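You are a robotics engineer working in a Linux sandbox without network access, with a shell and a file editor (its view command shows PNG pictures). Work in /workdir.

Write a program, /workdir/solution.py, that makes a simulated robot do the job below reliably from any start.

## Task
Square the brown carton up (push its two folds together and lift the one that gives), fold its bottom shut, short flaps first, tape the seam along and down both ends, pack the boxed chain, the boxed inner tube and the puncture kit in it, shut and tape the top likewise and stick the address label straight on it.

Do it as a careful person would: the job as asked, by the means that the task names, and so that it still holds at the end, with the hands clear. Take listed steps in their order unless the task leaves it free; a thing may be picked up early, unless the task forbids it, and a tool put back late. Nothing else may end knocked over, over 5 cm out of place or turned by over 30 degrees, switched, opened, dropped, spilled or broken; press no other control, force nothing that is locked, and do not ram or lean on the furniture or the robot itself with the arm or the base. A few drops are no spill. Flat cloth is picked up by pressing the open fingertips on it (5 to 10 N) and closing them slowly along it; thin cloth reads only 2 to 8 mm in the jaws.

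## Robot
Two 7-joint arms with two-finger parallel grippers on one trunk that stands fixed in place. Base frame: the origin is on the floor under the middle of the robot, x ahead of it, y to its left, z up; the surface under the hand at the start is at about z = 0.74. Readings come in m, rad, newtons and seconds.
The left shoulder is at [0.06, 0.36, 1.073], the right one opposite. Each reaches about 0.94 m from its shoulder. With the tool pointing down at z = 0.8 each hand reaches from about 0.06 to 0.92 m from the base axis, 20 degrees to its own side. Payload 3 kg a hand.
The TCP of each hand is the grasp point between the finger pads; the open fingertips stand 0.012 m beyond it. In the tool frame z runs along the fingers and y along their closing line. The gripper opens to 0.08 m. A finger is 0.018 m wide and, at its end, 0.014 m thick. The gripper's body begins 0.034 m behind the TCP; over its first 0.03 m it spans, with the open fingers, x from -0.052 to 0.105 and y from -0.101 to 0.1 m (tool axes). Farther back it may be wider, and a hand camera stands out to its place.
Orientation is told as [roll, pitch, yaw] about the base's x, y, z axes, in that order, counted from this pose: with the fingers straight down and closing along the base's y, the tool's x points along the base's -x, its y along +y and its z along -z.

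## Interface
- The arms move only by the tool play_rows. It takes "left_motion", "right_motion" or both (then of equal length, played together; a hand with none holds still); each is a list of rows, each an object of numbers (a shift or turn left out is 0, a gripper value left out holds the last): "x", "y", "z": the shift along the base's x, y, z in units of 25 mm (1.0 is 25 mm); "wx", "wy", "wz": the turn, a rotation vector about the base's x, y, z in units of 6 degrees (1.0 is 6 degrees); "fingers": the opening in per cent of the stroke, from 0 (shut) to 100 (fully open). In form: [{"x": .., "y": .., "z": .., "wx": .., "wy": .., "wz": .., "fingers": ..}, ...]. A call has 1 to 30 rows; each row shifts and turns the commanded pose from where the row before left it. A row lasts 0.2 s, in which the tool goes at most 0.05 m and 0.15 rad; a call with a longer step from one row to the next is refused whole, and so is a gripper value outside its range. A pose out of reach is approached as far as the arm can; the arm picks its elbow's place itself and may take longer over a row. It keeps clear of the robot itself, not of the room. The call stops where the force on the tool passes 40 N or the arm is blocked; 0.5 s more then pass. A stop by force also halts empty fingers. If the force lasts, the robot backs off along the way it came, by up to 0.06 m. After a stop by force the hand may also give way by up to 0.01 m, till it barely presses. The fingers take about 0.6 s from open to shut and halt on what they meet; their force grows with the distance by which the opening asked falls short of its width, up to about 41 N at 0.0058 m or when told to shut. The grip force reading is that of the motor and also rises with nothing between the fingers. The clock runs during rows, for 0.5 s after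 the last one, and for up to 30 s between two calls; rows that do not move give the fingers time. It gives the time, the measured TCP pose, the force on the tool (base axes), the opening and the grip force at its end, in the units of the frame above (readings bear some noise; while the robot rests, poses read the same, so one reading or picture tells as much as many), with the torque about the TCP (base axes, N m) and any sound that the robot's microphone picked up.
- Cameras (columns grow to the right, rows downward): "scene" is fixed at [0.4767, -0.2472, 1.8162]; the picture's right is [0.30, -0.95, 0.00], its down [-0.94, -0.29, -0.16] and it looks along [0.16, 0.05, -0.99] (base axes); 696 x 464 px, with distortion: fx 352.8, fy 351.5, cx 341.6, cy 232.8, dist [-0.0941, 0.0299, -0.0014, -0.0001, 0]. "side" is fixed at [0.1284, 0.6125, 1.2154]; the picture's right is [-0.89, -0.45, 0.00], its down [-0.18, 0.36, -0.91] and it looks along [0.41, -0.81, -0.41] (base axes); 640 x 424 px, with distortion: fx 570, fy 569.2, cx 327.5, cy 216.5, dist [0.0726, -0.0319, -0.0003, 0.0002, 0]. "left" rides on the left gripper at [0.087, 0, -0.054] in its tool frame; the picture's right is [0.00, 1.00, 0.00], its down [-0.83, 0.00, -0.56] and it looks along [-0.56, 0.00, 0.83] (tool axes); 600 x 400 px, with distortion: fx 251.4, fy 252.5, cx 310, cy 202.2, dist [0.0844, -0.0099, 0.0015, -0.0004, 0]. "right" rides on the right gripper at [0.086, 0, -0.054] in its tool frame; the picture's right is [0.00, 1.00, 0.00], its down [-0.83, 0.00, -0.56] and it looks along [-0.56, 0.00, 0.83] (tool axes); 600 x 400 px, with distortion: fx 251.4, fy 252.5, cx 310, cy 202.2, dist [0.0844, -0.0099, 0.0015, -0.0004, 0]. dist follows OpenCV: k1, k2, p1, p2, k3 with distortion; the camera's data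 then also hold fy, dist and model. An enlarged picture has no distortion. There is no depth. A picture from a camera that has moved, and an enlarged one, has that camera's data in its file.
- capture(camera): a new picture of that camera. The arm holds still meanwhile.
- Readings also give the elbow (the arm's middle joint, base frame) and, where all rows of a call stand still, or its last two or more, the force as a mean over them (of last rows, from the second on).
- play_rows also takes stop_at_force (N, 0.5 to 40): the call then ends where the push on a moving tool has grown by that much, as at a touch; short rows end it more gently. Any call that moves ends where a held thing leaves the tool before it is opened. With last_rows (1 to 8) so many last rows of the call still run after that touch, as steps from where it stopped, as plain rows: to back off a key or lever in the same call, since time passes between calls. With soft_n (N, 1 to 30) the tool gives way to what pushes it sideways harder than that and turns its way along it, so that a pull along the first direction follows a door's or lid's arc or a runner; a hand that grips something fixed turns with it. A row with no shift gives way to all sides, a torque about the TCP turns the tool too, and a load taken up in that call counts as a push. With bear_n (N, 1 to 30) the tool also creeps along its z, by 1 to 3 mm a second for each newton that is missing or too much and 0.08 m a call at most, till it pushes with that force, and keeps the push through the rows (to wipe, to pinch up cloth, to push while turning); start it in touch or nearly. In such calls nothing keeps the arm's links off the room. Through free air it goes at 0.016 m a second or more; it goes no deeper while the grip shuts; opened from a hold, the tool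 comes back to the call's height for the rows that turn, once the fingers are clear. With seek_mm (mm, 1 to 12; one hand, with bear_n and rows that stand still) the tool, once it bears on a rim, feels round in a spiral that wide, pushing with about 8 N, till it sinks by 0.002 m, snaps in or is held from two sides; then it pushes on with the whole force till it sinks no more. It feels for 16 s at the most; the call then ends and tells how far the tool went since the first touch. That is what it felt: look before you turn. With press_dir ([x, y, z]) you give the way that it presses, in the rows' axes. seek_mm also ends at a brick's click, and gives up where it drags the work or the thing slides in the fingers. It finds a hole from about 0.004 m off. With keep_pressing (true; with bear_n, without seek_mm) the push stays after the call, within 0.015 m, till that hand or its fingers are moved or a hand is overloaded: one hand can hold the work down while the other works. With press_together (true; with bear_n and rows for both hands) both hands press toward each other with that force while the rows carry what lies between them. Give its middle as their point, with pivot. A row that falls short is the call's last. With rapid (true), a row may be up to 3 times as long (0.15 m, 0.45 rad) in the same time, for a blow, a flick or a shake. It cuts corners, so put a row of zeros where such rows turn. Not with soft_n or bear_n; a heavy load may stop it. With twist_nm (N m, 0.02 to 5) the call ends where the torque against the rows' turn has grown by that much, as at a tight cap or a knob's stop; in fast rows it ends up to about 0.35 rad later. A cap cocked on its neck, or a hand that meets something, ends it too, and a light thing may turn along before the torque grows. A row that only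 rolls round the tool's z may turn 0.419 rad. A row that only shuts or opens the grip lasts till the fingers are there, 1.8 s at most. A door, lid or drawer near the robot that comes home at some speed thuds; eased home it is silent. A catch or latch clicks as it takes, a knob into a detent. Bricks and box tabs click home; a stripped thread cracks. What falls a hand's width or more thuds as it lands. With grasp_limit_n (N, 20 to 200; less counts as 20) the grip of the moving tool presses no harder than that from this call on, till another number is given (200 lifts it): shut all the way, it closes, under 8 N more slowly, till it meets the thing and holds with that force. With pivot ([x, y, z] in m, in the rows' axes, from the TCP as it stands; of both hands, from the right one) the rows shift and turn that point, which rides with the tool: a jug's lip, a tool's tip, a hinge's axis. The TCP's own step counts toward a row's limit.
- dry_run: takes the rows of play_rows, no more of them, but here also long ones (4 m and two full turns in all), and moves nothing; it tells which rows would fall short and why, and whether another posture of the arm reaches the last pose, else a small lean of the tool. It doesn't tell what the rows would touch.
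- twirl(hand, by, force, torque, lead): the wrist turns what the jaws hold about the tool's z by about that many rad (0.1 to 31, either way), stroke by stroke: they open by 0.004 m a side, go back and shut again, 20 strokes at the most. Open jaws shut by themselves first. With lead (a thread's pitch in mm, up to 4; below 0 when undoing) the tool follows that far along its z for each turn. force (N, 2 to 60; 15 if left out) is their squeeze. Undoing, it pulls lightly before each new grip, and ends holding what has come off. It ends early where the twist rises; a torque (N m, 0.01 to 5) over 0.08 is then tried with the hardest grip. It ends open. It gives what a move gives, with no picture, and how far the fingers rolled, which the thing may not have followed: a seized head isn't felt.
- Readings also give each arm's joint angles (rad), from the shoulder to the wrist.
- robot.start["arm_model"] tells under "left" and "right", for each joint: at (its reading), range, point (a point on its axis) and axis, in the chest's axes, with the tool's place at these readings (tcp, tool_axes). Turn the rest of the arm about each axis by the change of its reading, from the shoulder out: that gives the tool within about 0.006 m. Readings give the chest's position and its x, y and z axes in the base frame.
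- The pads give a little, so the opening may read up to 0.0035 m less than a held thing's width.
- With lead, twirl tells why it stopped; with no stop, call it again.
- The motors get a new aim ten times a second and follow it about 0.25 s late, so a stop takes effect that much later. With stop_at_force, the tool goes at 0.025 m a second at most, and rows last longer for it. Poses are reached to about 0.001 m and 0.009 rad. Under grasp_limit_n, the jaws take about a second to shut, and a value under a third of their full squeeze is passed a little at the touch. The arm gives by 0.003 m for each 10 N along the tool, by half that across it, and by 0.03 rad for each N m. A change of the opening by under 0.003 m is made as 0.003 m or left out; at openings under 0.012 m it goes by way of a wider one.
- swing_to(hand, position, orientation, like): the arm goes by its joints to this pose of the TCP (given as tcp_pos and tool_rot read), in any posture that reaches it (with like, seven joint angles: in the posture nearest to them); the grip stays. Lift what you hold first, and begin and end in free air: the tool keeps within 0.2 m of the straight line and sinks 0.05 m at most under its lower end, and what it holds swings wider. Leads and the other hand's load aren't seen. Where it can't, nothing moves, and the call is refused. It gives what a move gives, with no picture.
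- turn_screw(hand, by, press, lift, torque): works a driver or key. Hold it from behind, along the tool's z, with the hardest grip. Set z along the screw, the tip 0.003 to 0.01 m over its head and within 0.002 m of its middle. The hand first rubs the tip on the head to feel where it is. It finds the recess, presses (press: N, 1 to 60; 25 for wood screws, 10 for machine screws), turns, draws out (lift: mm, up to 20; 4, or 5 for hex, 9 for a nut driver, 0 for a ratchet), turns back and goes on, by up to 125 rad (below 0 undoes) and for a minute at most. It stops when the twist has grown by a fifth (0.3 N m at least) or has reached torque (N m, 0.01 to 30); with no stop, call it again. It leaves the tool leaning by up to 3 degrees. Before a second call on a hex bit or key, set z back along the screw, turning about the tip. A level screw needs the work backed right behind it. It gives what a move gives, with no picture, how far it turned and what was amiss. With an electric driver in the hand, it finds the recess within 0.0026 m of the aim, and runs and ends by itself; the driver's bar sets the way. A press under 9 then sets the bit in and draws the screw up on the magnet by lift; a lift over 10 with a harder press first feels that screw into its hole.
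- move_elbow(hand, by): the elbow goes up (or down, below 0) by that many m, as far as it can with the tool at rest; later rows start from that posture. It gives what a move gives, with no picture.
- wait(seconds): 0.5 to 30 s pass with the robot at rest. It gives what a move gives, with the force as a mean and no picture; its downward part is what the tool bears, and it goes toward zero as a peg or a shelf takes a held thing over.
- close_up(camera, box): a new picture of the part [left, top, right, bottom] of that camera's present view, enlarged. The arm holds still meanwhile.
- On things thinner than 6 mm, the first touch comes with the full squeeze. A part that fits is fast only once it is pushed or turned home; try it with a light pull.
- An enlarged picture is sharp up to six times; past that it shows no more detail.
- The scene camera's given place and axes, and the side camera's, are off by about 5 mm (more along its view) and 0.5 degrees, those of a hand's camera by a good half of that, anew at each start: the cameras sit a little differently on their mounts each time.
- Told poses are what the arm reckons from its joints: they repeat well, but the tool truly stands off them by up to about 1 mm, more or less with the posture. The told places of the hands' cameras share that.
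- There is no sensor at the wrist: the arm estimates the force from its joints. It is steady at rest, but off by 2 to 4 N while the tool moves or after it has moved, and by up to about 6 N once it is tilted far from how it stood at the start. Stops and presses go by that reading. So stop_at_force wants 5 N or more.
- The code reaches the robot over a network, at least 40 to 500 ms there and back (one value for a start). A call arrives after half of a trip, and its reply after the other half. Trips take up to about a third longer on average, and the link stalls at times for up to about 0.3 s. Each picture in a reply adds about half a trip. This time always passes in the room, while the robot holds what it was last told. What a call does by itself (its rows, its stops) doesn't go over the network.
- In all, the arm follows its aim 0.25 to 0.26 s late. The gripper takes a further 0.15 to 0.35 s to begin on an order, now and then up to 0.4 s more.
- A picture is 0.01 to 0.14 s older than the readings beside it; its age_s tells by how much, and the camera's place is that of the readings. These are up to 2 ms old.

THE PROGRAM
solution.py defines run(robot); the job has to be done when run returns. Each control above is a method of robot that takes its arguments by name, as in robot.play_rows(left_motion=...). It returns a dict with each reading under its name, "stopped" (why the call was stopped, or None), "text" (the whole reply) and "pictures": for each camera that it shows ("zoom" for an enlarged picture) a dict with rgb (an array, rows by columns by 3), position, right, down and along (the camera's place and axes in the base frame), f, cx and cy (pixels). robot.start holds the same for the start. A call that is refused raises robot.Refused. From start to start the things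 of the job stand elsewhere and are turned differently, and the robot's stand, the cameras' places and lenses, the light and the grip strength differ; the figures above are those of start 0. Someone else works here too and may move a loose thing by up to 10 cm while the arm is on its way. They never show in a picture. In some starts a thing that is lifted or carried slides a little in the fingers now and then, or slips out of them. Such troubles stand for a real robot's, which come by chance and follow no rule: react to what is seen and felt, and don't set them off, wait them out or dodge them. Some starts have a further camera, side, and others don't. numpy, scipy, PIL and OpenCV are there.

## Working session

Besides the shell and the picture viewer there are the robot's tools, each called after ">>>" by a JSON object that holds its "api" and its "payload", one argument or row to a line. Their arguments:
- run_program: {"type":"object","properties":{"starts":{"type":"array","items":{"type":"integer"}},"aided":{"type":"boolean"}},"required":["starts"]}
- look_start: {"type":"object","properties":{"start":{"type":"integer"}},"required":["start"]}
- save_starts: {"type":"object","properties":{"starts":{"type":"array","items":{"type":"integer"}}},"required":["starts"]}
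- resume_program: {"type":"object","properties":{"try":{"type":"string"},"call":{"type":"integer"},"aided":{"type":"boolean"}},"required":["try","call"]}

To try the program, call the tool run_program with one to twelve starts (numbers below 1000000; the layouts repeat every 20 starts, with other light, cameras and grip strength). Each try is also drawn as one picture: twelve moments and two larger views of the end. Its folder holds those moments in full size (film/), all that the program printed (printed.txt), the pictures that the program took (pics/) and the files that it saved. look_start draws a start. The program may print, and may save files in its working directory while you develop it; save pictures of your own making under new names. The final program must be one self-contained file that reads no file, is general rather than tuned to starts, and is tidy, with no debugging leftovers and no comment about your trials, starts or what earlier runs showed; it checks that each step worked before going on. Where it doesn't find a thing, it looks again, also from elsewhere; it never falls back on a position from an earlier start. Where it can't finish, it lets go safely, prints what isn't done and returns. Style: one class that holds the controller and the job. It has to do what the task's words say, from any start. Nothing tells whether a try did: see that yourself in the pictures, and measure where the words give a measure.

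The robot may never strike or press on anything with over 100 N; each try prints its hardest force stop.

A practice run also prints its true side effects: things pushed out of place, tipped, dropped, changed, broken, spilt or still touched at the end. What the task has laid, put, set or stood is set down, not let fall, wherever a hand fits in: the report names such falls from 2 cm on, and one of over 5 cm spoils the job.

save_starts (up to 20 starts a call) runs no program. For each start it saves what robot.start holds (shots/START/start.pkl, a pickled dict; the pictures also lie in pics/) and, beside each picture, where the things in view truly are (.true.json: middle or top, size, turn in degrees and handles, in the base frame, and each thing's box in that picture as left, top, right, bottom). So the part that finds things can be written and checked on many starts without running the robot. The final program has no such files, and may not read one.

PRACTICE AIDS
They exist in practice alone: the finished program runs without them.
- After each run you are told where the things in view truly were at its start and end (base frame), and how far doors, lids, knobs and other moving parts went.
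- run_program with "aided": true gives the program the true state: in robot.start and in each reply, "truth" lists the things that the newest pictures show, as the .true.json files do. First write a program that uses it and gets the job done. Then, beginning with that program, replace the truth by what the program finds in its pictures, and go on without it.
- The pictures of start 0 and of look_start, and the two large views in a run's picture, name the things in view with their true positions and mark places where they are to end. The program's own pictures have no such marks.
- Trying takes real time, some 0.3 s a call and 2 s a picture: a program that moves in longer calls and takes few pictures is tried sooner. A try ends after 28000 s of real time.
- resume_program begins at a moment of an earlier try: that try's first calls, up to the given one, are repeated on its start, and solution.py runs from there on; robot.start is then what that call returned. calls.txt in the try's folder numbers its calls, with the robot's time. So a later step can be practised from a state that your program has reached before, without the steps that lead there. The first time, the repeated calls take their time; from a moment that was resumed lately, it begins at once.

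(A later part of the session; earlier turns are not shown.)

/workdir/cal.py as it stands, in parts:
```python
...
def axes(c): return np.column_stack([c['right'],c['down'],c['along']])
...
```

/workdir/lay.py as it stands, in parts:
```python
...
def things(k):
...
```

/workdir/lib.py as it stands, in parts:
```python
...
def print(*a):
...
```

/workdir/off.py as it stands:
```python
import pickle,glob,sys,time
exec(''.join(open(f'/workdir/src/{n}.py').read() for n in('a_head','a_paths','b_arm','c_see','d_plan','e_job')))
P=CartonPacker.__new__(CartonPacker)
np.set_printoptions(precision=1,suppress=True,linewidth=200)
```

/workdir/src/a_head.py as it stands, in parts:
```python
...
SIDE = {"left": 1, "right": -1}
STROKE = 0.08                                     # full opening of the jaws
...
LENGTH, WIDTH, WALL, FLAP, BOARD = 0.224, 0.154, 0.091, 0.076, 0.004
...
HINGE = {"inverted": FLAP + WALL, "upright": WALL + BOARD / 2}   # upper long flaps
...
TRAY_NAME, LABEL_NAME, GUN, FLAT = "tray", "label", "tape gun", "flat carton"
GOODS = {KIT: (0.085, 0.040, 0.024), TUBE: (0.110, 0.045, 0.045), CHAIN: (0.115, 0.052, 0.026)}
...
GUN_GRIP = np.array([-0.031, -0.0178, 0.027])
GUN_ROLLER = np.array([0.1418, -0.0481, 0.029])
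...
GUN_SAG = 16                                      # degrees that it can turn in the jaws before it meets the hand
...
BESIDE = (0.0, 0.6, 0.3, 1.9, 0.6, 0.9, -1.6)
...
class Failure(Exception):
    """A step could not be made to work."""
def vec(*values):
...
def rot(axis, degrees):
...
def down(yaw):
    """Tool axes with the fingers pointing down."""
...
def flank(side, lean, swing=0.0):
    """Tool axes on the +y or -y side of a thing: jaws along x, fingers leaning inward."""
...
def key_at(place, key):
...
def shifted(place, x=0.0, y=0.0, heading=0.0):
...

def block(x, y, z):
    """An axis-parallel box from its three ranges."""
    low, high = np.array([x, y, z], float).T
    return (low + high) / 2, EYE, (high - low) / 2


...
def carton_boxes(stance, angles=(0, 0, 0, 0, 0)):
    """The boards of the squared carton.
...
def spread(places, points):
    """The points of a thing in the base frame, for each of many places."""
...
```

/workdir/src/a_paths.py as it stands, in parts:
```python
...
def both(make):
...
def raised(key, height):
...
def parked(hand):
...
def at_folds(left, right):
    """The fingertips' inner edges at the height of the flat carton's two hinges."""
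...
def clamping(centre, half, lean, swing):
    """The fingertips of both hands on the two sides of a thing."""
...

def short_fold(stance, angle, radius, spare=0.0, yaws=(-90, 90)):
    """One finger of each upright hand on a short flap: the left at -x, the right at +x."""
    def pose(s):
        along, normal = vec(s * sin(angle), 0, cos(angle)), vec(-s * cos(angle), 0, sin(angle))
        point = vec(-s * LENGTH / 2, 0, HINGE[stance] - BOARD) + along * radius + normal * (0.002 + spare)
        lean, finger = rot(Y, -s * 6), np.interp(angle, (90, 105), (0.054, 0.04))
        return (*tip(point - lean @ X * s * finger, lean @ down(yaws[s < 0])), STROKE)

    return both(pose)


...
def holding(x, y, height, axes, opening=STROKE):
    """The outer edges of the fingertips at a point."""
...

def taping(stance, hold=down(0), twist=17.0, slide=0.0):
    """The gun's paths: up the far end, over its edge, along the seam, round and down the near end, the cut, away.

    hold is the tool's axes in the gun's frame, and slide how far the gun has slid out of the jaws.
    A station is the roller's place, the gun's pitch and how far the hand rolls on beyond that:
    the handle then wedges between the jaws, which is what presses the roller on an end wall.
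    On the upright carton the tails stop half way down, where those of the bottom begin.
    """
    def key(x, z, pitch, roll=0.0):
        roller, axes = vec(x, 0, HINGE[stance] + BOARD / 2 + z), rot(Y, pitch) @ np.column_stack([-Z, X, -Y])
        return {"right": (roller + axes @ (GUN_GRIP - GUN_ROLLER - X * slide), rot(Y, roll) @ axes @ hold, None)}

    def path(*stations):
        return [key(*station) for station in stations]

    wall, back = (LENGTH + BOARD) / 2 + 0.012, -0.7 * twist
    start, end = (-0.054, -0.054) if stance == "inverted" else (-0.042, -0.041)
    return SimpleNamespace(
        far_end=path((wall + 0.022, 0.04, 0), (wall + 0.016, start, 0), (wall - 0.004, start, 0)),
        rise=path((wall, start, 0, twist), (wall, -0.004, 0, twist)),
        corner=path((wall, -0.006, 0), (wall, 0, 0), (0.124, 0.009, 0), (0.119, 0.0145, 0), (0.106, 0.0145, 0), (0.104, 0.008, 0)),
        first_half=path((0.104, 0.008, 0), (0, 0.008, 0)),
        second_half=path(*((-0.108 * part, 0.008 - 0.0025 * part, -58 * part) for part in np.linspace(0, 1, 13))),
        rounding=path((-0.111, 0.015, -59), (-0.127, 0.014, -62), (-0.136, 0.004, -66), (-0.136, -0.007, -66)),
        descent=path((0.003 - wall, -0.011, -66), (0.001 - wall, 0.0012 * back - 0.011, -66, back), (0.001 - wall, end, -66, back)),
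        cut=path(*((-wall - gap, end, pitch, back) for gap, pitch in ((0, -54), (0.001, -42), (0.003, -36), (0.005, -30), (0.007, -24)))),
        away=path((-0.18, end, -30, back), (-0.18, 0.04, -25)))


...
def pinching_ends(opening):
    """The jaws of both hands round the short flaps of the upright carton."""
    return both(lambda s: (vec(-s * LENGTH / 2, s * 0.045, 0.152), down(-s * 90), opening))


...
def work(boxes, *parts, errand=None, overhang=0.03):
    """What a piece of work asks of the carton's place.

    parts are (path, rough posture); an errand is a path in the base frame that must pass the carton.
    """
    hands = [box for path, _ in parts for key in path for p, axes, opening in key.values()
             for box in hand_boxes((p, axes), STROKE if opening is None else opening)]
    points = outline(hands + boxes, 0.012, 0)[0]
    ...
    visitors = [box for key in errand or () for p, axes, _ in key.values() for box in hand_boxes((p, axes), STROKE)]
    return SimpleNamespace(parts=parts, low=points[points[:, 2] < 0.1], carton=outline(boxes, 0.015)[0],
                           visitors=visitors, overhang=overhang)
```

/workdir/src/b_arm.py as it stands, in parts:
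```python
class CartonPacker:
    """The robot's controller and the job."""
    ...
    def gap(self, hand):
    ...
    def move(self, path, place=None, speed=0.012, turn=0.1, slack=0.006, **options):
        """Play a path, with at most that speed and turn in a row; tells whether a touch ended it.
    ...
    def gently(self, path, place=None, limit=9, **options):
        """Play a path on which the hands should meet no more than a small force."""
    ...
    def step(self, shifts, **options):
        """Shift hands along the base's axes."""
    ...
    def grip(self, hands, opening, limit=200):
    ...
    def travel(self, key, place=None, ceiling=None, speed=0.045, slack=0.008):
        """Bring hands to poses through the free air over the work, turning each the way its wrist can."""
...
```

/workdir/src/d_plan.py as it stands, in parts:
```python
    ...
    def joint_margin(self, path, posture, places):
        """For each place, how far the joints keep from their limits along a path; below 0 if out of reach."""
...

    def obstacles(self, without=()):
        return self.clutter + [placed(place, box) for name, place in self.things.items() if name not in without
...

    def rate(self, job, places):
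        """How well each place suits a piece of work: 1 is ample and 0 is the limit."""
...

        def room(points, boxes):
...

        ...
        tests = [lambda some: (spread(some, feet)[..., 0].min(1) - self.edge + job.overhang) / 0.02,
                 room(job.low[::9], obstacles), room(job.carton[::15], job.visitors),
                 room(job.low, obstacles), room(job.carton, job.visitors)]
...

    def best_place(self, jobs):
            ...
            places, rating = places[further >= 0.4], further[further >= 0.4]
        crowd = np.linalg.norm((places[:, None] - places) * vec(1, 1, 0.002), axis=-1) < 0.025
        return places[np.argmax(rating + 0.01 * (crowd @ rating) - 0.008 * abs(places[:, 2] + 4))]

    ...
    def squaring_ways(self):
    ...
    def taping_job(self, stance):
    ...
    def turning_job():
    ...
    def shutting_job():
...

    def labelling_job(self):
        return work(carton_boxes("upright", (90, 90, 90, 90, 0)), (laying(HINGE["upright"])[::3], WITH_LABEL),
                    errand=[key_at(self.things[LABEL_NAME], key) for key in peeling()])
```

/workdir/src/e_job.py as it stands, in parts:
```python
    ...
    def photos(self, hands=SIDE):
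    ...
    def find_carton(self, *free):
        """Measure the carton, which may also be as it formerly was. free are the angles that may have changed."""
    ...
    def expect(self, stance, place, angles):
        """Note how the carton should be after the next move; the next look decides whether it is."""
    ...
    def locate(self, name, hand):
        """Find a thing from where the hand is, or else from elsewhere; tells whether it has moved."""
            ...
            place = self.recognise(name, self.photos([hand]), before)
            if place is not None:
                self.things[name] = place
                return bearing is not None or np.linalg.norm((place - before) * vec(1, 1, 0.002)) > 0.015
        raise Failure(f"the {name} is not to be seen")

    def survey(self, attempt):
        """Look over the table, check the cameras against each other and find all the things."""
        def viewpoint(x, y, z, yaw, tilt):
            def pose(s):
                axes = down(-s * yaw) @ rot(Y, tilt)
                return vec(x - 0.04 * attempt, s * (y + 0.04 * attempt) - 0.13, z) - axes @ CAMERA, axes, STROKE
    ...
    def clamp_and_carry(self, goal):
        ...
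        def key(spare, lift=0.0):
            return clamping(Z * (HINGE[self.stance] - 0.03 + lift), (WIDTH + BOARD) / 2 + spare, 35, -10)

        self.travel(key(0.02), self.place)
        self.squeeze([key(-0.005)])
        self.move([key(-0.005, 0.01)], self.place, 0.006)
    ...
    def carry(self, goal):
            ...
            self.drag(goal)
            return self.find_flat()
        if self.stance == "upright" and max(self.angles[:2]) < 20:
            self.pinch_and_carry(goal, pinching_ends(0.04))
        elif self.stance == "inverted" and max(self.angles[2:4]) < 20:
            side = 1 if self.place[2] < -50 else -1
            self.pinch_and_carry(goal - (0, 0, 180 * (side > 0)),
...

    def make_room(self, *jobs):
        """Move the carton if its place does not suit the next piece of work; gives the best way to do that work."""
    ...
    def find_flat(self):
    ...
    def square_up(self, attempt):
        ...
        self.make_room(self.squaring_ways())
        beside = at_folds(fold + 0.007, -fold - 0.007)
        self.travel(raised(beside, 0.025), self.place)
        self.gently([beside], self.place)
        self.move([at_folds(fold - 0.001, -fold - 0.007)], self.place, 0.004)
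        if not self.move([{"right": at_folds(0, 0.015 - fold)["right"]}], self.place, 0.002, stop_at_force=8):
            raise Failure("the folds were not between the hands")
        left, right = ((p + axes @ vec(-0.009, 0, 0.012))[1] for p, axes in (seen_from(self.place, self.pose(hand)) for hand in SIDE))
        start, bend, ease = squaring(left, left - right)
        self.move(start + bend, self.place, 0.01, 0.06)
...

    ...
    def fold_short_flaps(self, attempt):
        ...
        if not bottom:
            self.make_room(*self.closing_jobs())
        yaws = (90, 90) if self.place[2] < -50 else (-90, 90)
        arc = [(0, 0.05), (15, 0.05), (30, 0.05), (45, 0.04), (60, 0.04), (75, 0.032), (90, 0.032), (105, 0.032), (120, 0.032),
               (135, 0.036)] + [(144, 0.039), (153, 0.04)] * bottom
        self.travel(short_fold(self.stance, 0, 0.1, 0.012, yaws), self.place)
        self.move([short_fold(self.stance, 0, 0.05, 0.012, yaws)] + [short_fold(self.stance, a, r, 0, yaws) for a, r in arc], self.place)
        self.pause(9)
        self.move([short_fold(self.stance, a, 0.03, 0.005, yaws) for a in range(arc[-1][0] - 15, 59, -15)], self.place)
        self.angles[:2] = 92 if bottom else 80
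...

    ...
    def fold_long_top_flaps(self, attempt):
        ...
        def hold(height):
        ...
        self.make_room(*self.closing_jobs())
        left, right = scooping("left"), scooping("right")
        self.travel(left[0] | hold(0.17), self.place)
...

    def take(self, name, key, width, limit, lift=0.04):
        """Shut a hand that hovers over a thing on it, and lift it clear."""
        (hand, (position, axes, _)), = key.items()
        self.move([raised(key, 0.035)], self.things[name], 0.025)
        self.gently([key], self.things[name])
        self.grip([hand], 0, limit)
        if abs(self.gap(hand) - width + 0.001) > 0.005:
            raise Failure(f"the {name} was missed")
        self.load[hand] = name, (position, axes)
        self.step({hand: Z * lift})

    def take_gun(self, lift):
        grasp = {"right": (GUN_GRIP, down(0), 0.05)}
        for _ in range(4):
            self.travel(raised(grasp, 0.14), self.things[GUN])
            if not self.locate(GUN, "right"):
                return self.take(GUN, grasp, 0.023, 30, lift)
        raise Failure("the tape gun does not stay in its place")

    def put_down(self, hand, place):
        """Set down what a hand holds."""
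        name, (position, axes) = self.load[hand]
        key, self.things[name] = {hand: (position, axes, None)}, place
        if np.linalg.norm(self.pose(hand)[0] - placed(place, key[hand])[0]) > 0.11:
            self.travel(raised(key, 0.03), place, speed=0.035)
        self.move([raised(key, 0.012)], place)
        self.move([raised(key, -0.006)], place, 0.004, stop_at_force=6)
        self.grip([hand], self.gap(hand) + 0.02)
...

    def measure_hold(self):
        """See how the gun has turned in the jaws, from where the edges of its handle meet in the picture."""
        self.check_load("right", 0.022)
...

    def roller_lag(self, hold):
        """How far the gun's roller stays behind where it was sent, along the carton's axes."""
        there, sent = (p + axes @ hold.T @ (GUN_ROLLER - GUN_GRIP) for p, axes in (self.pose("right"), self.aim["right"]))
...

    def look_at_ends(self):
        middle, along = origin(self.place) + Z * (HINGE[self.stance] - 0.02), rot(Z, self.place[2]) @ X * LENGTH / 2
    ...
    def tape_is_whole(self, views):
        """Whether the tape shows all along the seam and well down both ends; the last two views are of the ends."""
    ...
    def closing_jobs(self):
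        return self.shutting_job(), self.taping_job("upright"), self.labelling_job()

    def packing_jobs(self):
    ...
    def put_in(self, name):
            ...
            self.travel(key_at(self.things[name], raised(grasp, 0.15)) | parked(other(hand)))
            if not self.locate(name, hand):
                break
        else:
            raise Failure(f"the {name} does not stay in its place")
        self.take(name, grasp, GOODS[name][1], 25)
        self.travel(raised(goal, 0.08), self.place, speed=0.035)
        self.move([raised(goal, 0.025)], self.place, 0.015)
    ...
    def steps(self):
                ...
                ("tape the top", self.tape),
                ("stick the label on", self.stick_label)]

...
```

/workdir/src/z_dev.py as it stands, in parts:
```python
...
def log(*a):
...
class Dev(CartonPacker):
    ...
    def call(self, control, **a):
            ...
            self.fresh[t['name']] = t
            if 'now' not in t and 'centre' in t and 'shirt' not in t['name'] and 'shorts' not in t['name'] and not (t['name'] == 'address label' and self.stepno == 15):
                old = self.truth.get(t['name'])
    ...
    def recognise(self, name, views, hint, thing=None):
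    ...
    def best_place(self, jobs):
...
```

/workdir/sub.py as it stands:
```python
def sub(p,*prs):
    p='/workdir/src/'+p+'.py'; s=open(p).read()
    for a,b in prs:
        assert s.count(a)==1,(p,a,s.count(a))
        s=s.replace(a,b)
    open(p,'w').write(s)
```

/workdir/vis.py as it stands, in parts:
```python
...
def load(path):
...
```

```bash
cd /workdir
python3 - <<'E'
from sub import sub
import re
p='/workdir/src/e_job.py'; s=open(p).read()
a=s.index('    def take(self, name, key'); b=s.index('    def put_down(self')
s=s[:a]+'''    def take(self, name, key, width, limit, lift=0.04):
        """Pick a thing up, unless it is seen to have been moved while the hand came down; tells whether it did."""
        (hand, (position, axes, _)), = key.items()
        for last_look in (False, True):
            self.move([raised(key, 0.15)], self.things[name], 0.03)
            if self.locate(name, hand):
                return False
            self.move([raised(key, 0.035)], self.things[name], 0.025)
            if last_look or self.stays(name, self.things[name], [hand]):
                break
        self.gently([key], self.things[name])
        self.grip([hand], 0, limit)
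        if abs(self.gap(hand) - width + 0.001) > 0.005:
            raise Failure(f"the {name} was missed")
        self.load[hand] = name, (position, axes)
        self.step({hand: Z * lift})
        return True

    def take_gun(self, lift):
        grasp = {"right": (GUN_GRIP, down(0), 0.05)}
        for _ in range(4):
            self.travel(raised(grasp, 0.15), self.things[GUN])
            if self.take(GUN, grasp, 0.023, 30, lift):
                return
        raise Failure("the tape gun does not stay in its place")

'''+s[b:]
a=s.index('    def measure_hold(self'); b=s.index('    def look_at_ends(self')
s=s[:a]+'''    def return_gun(self, attempt):
        """See that the gun lies in its old place, and put it there if not."""
        for _ in range(3):
            self.travel({"right": (GUN_GRIP + Z * 0.15, down(0), 0.05)}, self.things[GUN])
            self.locate(GUN, "right")
            if apart(self.things[GUN], self.gun_home) < 0.03:
                return
            self.take_gun(0.015)
            self.put_down("right", self.gun_home)
        raise Failure("the tape gun is not back in its place")

    def measure_sag(self, otherwise):
        """See how far the gun has turned in the jaws, from where the edges of its handle meet in the picture."""
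        if abs(self.gap("right") - 0.022) > 0.006:
            raise Failure("the tape gun has slipped")
        view, = self.photos(["right"])
        rows, edges, misfit = np.arange(20, 240, 4), [], 0.0
        light = np.log(cv2.GaussianBlur(view.rgb, (0, 0), 1.5)[rows] + 12.0)
        reddening = np.gradient(light[..., 0] - light[..., 1], axis=1)[:, 40:-40]
        for columns in (reddening.argmax(1) + 40, reddening.argmin(1) + 40):
            slope, offset = siegelslopes(columns, rows)
            edges.append(vec(-1, slope, offset))
            misfit = max(misfit, np.median(abs(slope * rows + offset - columns)))
        way = self.pose("right")[1].T @ view.axes @ np.linalg.solve(view.lens, np.cross(*edges))
        sag = math.degrees(math.atan(-way[2] / way[0]))
        self.quality = sag, misfit
        if misfit > 4 or not -8 < sag < GUN_SAG:
            sag = otherwise
        elif -3 < sag < 1.5:                           # no more than the picture's noise
            sag = 0.0
        self.load["right"] = GUN, (GUN_GRIP, gun_hold(sag))
        return sag

    def roller_lag(self):
        """How far the gun's roller stays behind where it was sent, along the carton's axes."""
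        _, (grip, hold) = self.load["right"]
        there, sent = (p + axes @ hold.T @ (GUN_ROLLER - grip) for p, axes in (self.pose("right"), self.aim["right"]))
        return (there - sent) @ rot(Z, self.place[2])

    def feel_far_wall(self, path):
        """Touch the far end with the roller; gives the carton's place as felt."""
        place = self.place
        self.move(path[:2], place, 0.02)
        for _ in range(4):
            self.move(path[2:], place, 0.005)
            lag = self.roller_lag()[0]
            place = shifted(place, max(lag, 0) - 0.005)
            if lag > 0.002:
                return place
        raise Failure("the gun found no wall")

    def round_near_edge(self, path, place):
        """Bring the roller round the near edge, farther out if it hangs on it; gives the carton's place as felt."""
        for _ in range(3):
            self.move(path, place, 0.006, 0.06)
            if self.roller_lag()[2] < 0.002:
                return place
            place = shifted(place, -0.006)
        raise Failure("the gun hangs on the near edge")

    def run_tape(self, attempt):
        """Run the tape up the far end, along the seam and down the near end, while the left hand holds the flaps."""
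        def bridge(height, opening=None, aside=(0, 0)):
            return {"left": holding(aside[0] - 0.06, aside[1], top + height, rot(Y, -30) @ down(0), opening)}

        def steady(y, height):
            return {"left": holding(0, y, top + height, flank(1, 40))}

        stance, top = self.stance, HINGE[self.stance] + BOARD / 2
        self.make_room(self.taping_job(stance), self.turning_job() if stance == "inverted" else self.labelling_job())
        self.travel(key_at(self.place, bridge(0.08, STROKE)) | parked("right"))
        self.move([bridge(0.03, STROKE), bridge(-0.005, 0.062)], self.place, 0.008)
        self.take_gun(0.04)
        self.travel(taping(stance).far_end[0], self.place, top + 0.02, 0.025)

        sag = self.measure_sag(GUN_SAG)
        twist = np.interp(self.now["right_gripper_force"], (16, 20, 30), (22, 17, 8)) + 2 * attempt
        slide = 0.0004 * (twist - 3)
        place = self.feel_far_wall(taping(stance, sag).far_end)
        self.move(taping(stance, sag, twist).rise, place, 0.005, 0.06)
        place = shifted(place, -0.002)
        self.move(taping(stance, sag, twist, slide).corner, place, 0.005, 0.06)
        sag = self.measure_sag(sag)
        self.move(taping(stance, sag, twist, slide).landing, place, 0.005, 0.06)
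        slide += np.clip(self.roller_lag()[2] - 0.004, -0.005, 0.01)

        paths = taping(stance, sag, twist, slide)
        self.expect(stance, self.place, (90, 90, 90, 90, self.angles[4]))
        self.move(paths.first_half, place, 0.009)
        self.move([bridge(0.03)], place, 0.01)
        self.move([bridge(0.06, aside=(-0.03, 0.17)), steady(0.17, 0.05), steady(0.06, 0.02)], place, 0.035, 0.14)
        self.move([steady(0.06, -0.006)], place, 0.006)
        self.move(paths.second_half, place, 0.012, 0.09)
        place = self.round_near_edge(paths.rounding, place)
        self.move(paths.descent, place, 0.005, 0.06)

        cuts = self.cuts
        for keys in (paths.cut[:2], *([key] for key in paths.cut[2:])):
            if self.cuts == cuts:
                self.move(keys, place, 0.006, 0.06)
        self.move(paths.away, place, 0.02)
        self.move([steady(0.06, 0.03), steady(0.2, 0.13)], place, 0.025)
        self.put_down("right", self.gun_home)

    def is_taped(self):
        return self.tape_is_whole(self.find_carton() + self.look_at_ends())

    def tape(self, attempt):
        if not (attempt and self.is_taped()):
            self.run_tape(attempt)
            if not self.is_taped():
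                raise Failure("the tape does not cover the seam and both ends")
        self.angles[:4] = 90

'''+s[b:]
open(p,'w').write(s)
sub('e_job',
('''            if not self.locate(name, hand):
                break
        else:
            raise Failure(f"the {name} does not stay in its place")
        self.take(name, grasp, GOODS[name][1], 25)
''','''            if self.take(name, grasp, GOODS[name][1], 25):
                break
        else:
            raise Failure(f"the {name} does not stay in its place")
'''),
('''            if place is not None:
                self.things[name] = place
                return bearing is not None or np.linalg.norm((place - before) * vec(1, 1, 0.002)) > 0.015
        raise Failure(f"the {name} is not to be seen")
''','''            if place is not None:
                self.things[name] = place
                return bearing is not None or apart(place, before) > 0.015
        raise Failure(f"the {name} is not to be seen")

    def stays(self, name, place, hands):
        """Whether the hands, from where they are, still see a thing in its place."""
        seen = self.recognise(name, self.photos(hands), place)
        return seen is not None and apart(seen, place) < 0.009
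'''),
('''        self.find_flat()
        self.make_room(self.squaring_ways())
        beside = at_folds(fold + 0.007, -fold - 0.007)
        self.travel(raised(beside, 0.025), self.place)
''','''        beside = at_folds(fold + 0.007, -fold - 0.007)
        for last_look in (False, True):
            self.find_flat()
            self.make_room(self.squaring_ways())
            self.travel(raised(beside, 0.04), self.place)
            if last_look or self.stays(FLAT, self.place, SIDE):
                break
'''),
('''            return clamping(Z * (HINGE[self.stance] - 0.03 + lift), (WIDTH + BOARD) / 2 + spare, 35, -10)

        self.travel(key(0.02), self.place)
''','''            return clamping(Z * (HINGE[self.stance] - 0.02 + lift), (WIDTH + BOARD) / 2 + spare, 22, -5)

        self.travel(key(0.02, 0.04), self.place)
        self.gently([key(0.02)], self.place)
'''),
('''        self.make_room(*self.closing_jobs())
        left, right = scooping''','''        left, right = scooping'''),
('''        return self.shutting_job(), self.taping_job("upright"), self.labelling_job()
''','''        """The work after packing; folding the first long flap may push the carton aside."""
        return self.shutting_job(), self.taping_job("upright"), self.labelling_job(), self.labelling_job(-0.015)
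'''),
('''                ("stick the label on", self.stick_label)]''','''                ("put the tape gun back", self.return_gun),
                ("stick the label on", self.stick_label)]'''),
('''        yaws = (90, 90) if self.place[2] < -50 else (-90, 90)
''','''        fold = functools.partial(short_fold, self.stance, across=self.place[2] < -50)
'''),
('''        self.travel(short_fold(self.stance, 0, 0.1, 0.012, yaws), self.place)
        self.move([short_fold(self.stance, 0, 0.05, 0.012, yaws)] + [short_fold(self.stance, a, r, 0, yaws) for a, r in arc], self.place)
''','''        self.travel(fold(0, 0.1, 0.012), self.place)
        self.move([fold(0, 0.05, 0.012)] + [fold(a, r) for a, r in arc], self.place)
'''),
('''[short_fold(self.stance, a, 0.03, 0.005, yaws) for a''','''[fold(a, 0.03, 0.005) for a'''))
sub('a_paths',
('''def short_fold(stance, angle, radius, spare=0.0, yaws=(-90, 90)):
    """One finger of each upright hand on a short flap: the left at -x, the right at +x."""
''','''def short_fold(stance, angle, radius, spare=0.0, across=False):
    """One finger of each upright hand on a short flap: the left at -x, the right at +x.

    Unless the carton lies across the robot, each hand keeps to its own side, to let the other arm pass.
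    """
'''),
('''        point = vec(-s * LENGTH / 2, 0, HINGE[stance] - BOARD) + along * radius + normal * (0.002 + spare)
''','''        hinge = vec(-s * LENGTH / 2, 0 if across else s * 0.028, HINGE[stance] - BOARD)
        point = hinge + along * radius + normal * (0.002 + spare)
'''),
('''lean @ down(yaws[s < 0])), STROKE)''','''lean @ down(90 if across else -90 * s)), STROKE)'''),
('''def taping(stance, hold=down(0), twist=17.0, slide=0.0):''','''def gun_hold(sag):
    """The tool's axes in the frame of a gun that has turned so far in the jaws."""
    return down(0) @ rot(Y, -sag)


def taping(stance, sag=0.0, twist=17.0, slide=0.0):'''),
('''    hold is the tool's axes in the gun's frame, and slide how far the gun has slid out of the jaws.''','''    sag and slide tell how far the gun has turned in the jaws and slid out of them.'''),
('''rot(Y, roll) @ axes @ hold, None)}''','''rot(Y, roll) @ axes @ gun_hold(sag), None)}'''),
('''(0.119, 0.0145, 0), (0.106, 0.0145, 0), (0.104, 0.008, 0)),
''','''(0.119, 0.0145, 0), (0.112, 0.0145, 0)),
        landing=path((0.112, 0.0145, 0), (0.106, 0.0145, 0), (0.104, 0.008, 0)),
'''),
('''    return both(lambda s: (vec(-s * LENGTH / 2, s * 0.045, 0.152), down(-s * 90), opening))''',
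 '''    return both(lambda s: (vec(-s * LENGTH / 2, s * 0.038, 0.152), flank(s, 14), opening))'''),
('''    return SimpleNamespace(parts=parts, low=''','''    wrists = [[key[hand][0] - 0.25 * key[hand][1][:, 2] for hand in SIDE] for path, _ in parts for key in path if len(key) > 1]
    return SimpleNamespace(parts=parts, wrists=np.reshape(wrists, (-1, 2, 3)), low='''))
sub('a_head',('''def block(x, y, z):''','''def apart(place, other_place):
    """How far two places differ; a degree counts as 2 mm."""
    return np.linalg.norm((place - other_place) * vec(1, 1, 0.002), axis=-1)


def block(x, y, z):'''))
sub('d_plan',
('''    def obstacles(self, without=()):''','''    def arm_gap(self, wrists, places):
        """For each place, how far either wrist keeps from the other arm, as seen from above."""
        gaps, ends = [], [spread(places, points)[..., :2] for points in wrists.transpose(1, 0, 2)]
        for hand, own, foreign in zip(SIDE, ends, ends[::-1]):
            shoulder = (self.chest[0] + self.chest[1] @ self.arms[hand]["point"][1])[:2]
            arm, way = own - shoulder, foreign - shoulder
            part = np.clip((way * arm).sum(-1) / (arm * arm).sum(-1), 0, 1)
            gaps.append(np.linalg.norm(way - part[..., None] * arm, axis=-1).min(1, initial=1))
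        return np.min(gaps, axis=0)

    def obstacles(self, without=()):'''),
('''                 room(job.low[::9], obstacles),''','''                 lambda some: (self.arm_gap(job.wrists, some) - 0.14) / 0.04,
                 room(job.low[::9], obstacles),'''),
('''        crowd = np.linalg.norm((places[:, None] - places) * vec(1, 1, 0.002), axis=-1) < 0.025''','''        crowd = apart(places[:, None], places) < 0.025'''),
('''    def labelling_job(self):
        return work(carton_boxes("upright", (90, 90, 90, 90, 0)), (laying''','''    def labelling_job(self, aside=0.0):
        boxes = [(centre + Y * aside, *rest) for centre, *rest in carton_boxes("upright", (90, 90, 90, 90, 0))]
        return work(boxes, (laying'''))
sub('z_dev',
('''    def measure_hold(self):
        h = CartonPacker.measure_hold(self);''','''    def measure_sag(self, o):
        h = CartonPacker.measure_sag(self, o);'''),
('''    def roller_lag(self, hold):
        l = CartonPacker.roller_lag(self, hold);''','''    def stays(self, name, place, hands):
        ok = CartonPacker.stays(self, name, place, hands); ok or log('   NOT staying', name); return ok
    def roller_lag(self):
        l = CartonPacker.roller_lag(self);'''),
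("self.stepno == 15","self.stepno == 16"))
E
python3 - <<'E'
exec(open('/workdir/off.py').read())
st=pickle.load(open('/workdir/runs/061_start7/state_09.pkl','rb')); vars(P).update(st); print(P.arms['right']['point'][:2],P.arms['left']['point'][:2],P.chest[0])
np.set_printoptions(precision=3)
for r in (7,0,13,14):
    vars(P).update(pickle.load(open(f'/workdir/runs/061_start{r}/state_09.pkl','rb')))
    t0=time.time(); jobs=P.packing_jobs(); g=P.best_place(jobs); print(r,P.place,g,np.round([P.rate(j,g[None])[0] for j in jobs],2),P.arm_gap(P.shutting_job().wrists,g[None]),P.arm_gap(work([],([pinching_ends(.04)],0)).wrists,np.array([P.place,g])) if 0 else '',f'{time.time()-t0:.0f}s')
    w=np.array([[pinching_ends(.04)[h][0]-.25*pinching_ends(.04)[h][1][:,2] for h in SIDE]]); print('  pinch gap',P.arm_gap(w,np.array([P.place,g])),P.joint_margin([pinching_ends(.04)],BESIDE,np.array([P.place,g])))
E
grep -n "check_load\|measure_hold" src/*.py
```

```text
[[0.06, -0.36, 0.0], [0.06, -0.36, 0.0]] [[0.06, 0.36, 0.0], [0.06, 0.36, 0.0]] [-0.   0.   1.1]
7 [ 0.631 -0.168 -4.868] [  0.63  -0.26 -19.  ] [ 0.83  1.    1.    0.53  0.55  0.13 -0.58] [0.161]  25s
  pinch gap [0.239 0.252] [1. 1.]
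0 [ 0.587 -0.124  9.927] [  0.67  -0.19 -24.  ] [0.69 1.   1.   0.72 1.   1.   1.  ] [0.202]  52s
  pinch gap [0.211 0.277] [0.872 1.   ]
13 [ 0.636 -0.137  2.81 ] [  0.66   -0.218 -24.   ] [1. 1. 1. 1. 1. 1. 1.] [0.194]  44s
  pinch gap [0.226 0.272] [0.973 1.   ]
14 [ 0.649 -0.041 -0.561] [ 0.6   -0.148 -9.   ] [0.62 0.9  0.9  0.48 0.54 0.48 0.45] [0.167]  50s
  pinch gap [0.256 0.256] [0.81  0.984]
```

```bash
cd /workdir && python3 build.py dev ov=0 stop=0 && wc -l src/*.py solution.py
```

```text
1802 lines
   297 src/a_head.py
   219 src/a_paths.py
   145 src/b_arm.py
   241 src/c_see.py
   140 src/d_plan.py
   625 src/e_job.py
   131 src/z_dev.py
  1802 solution.py
  3600 total
```

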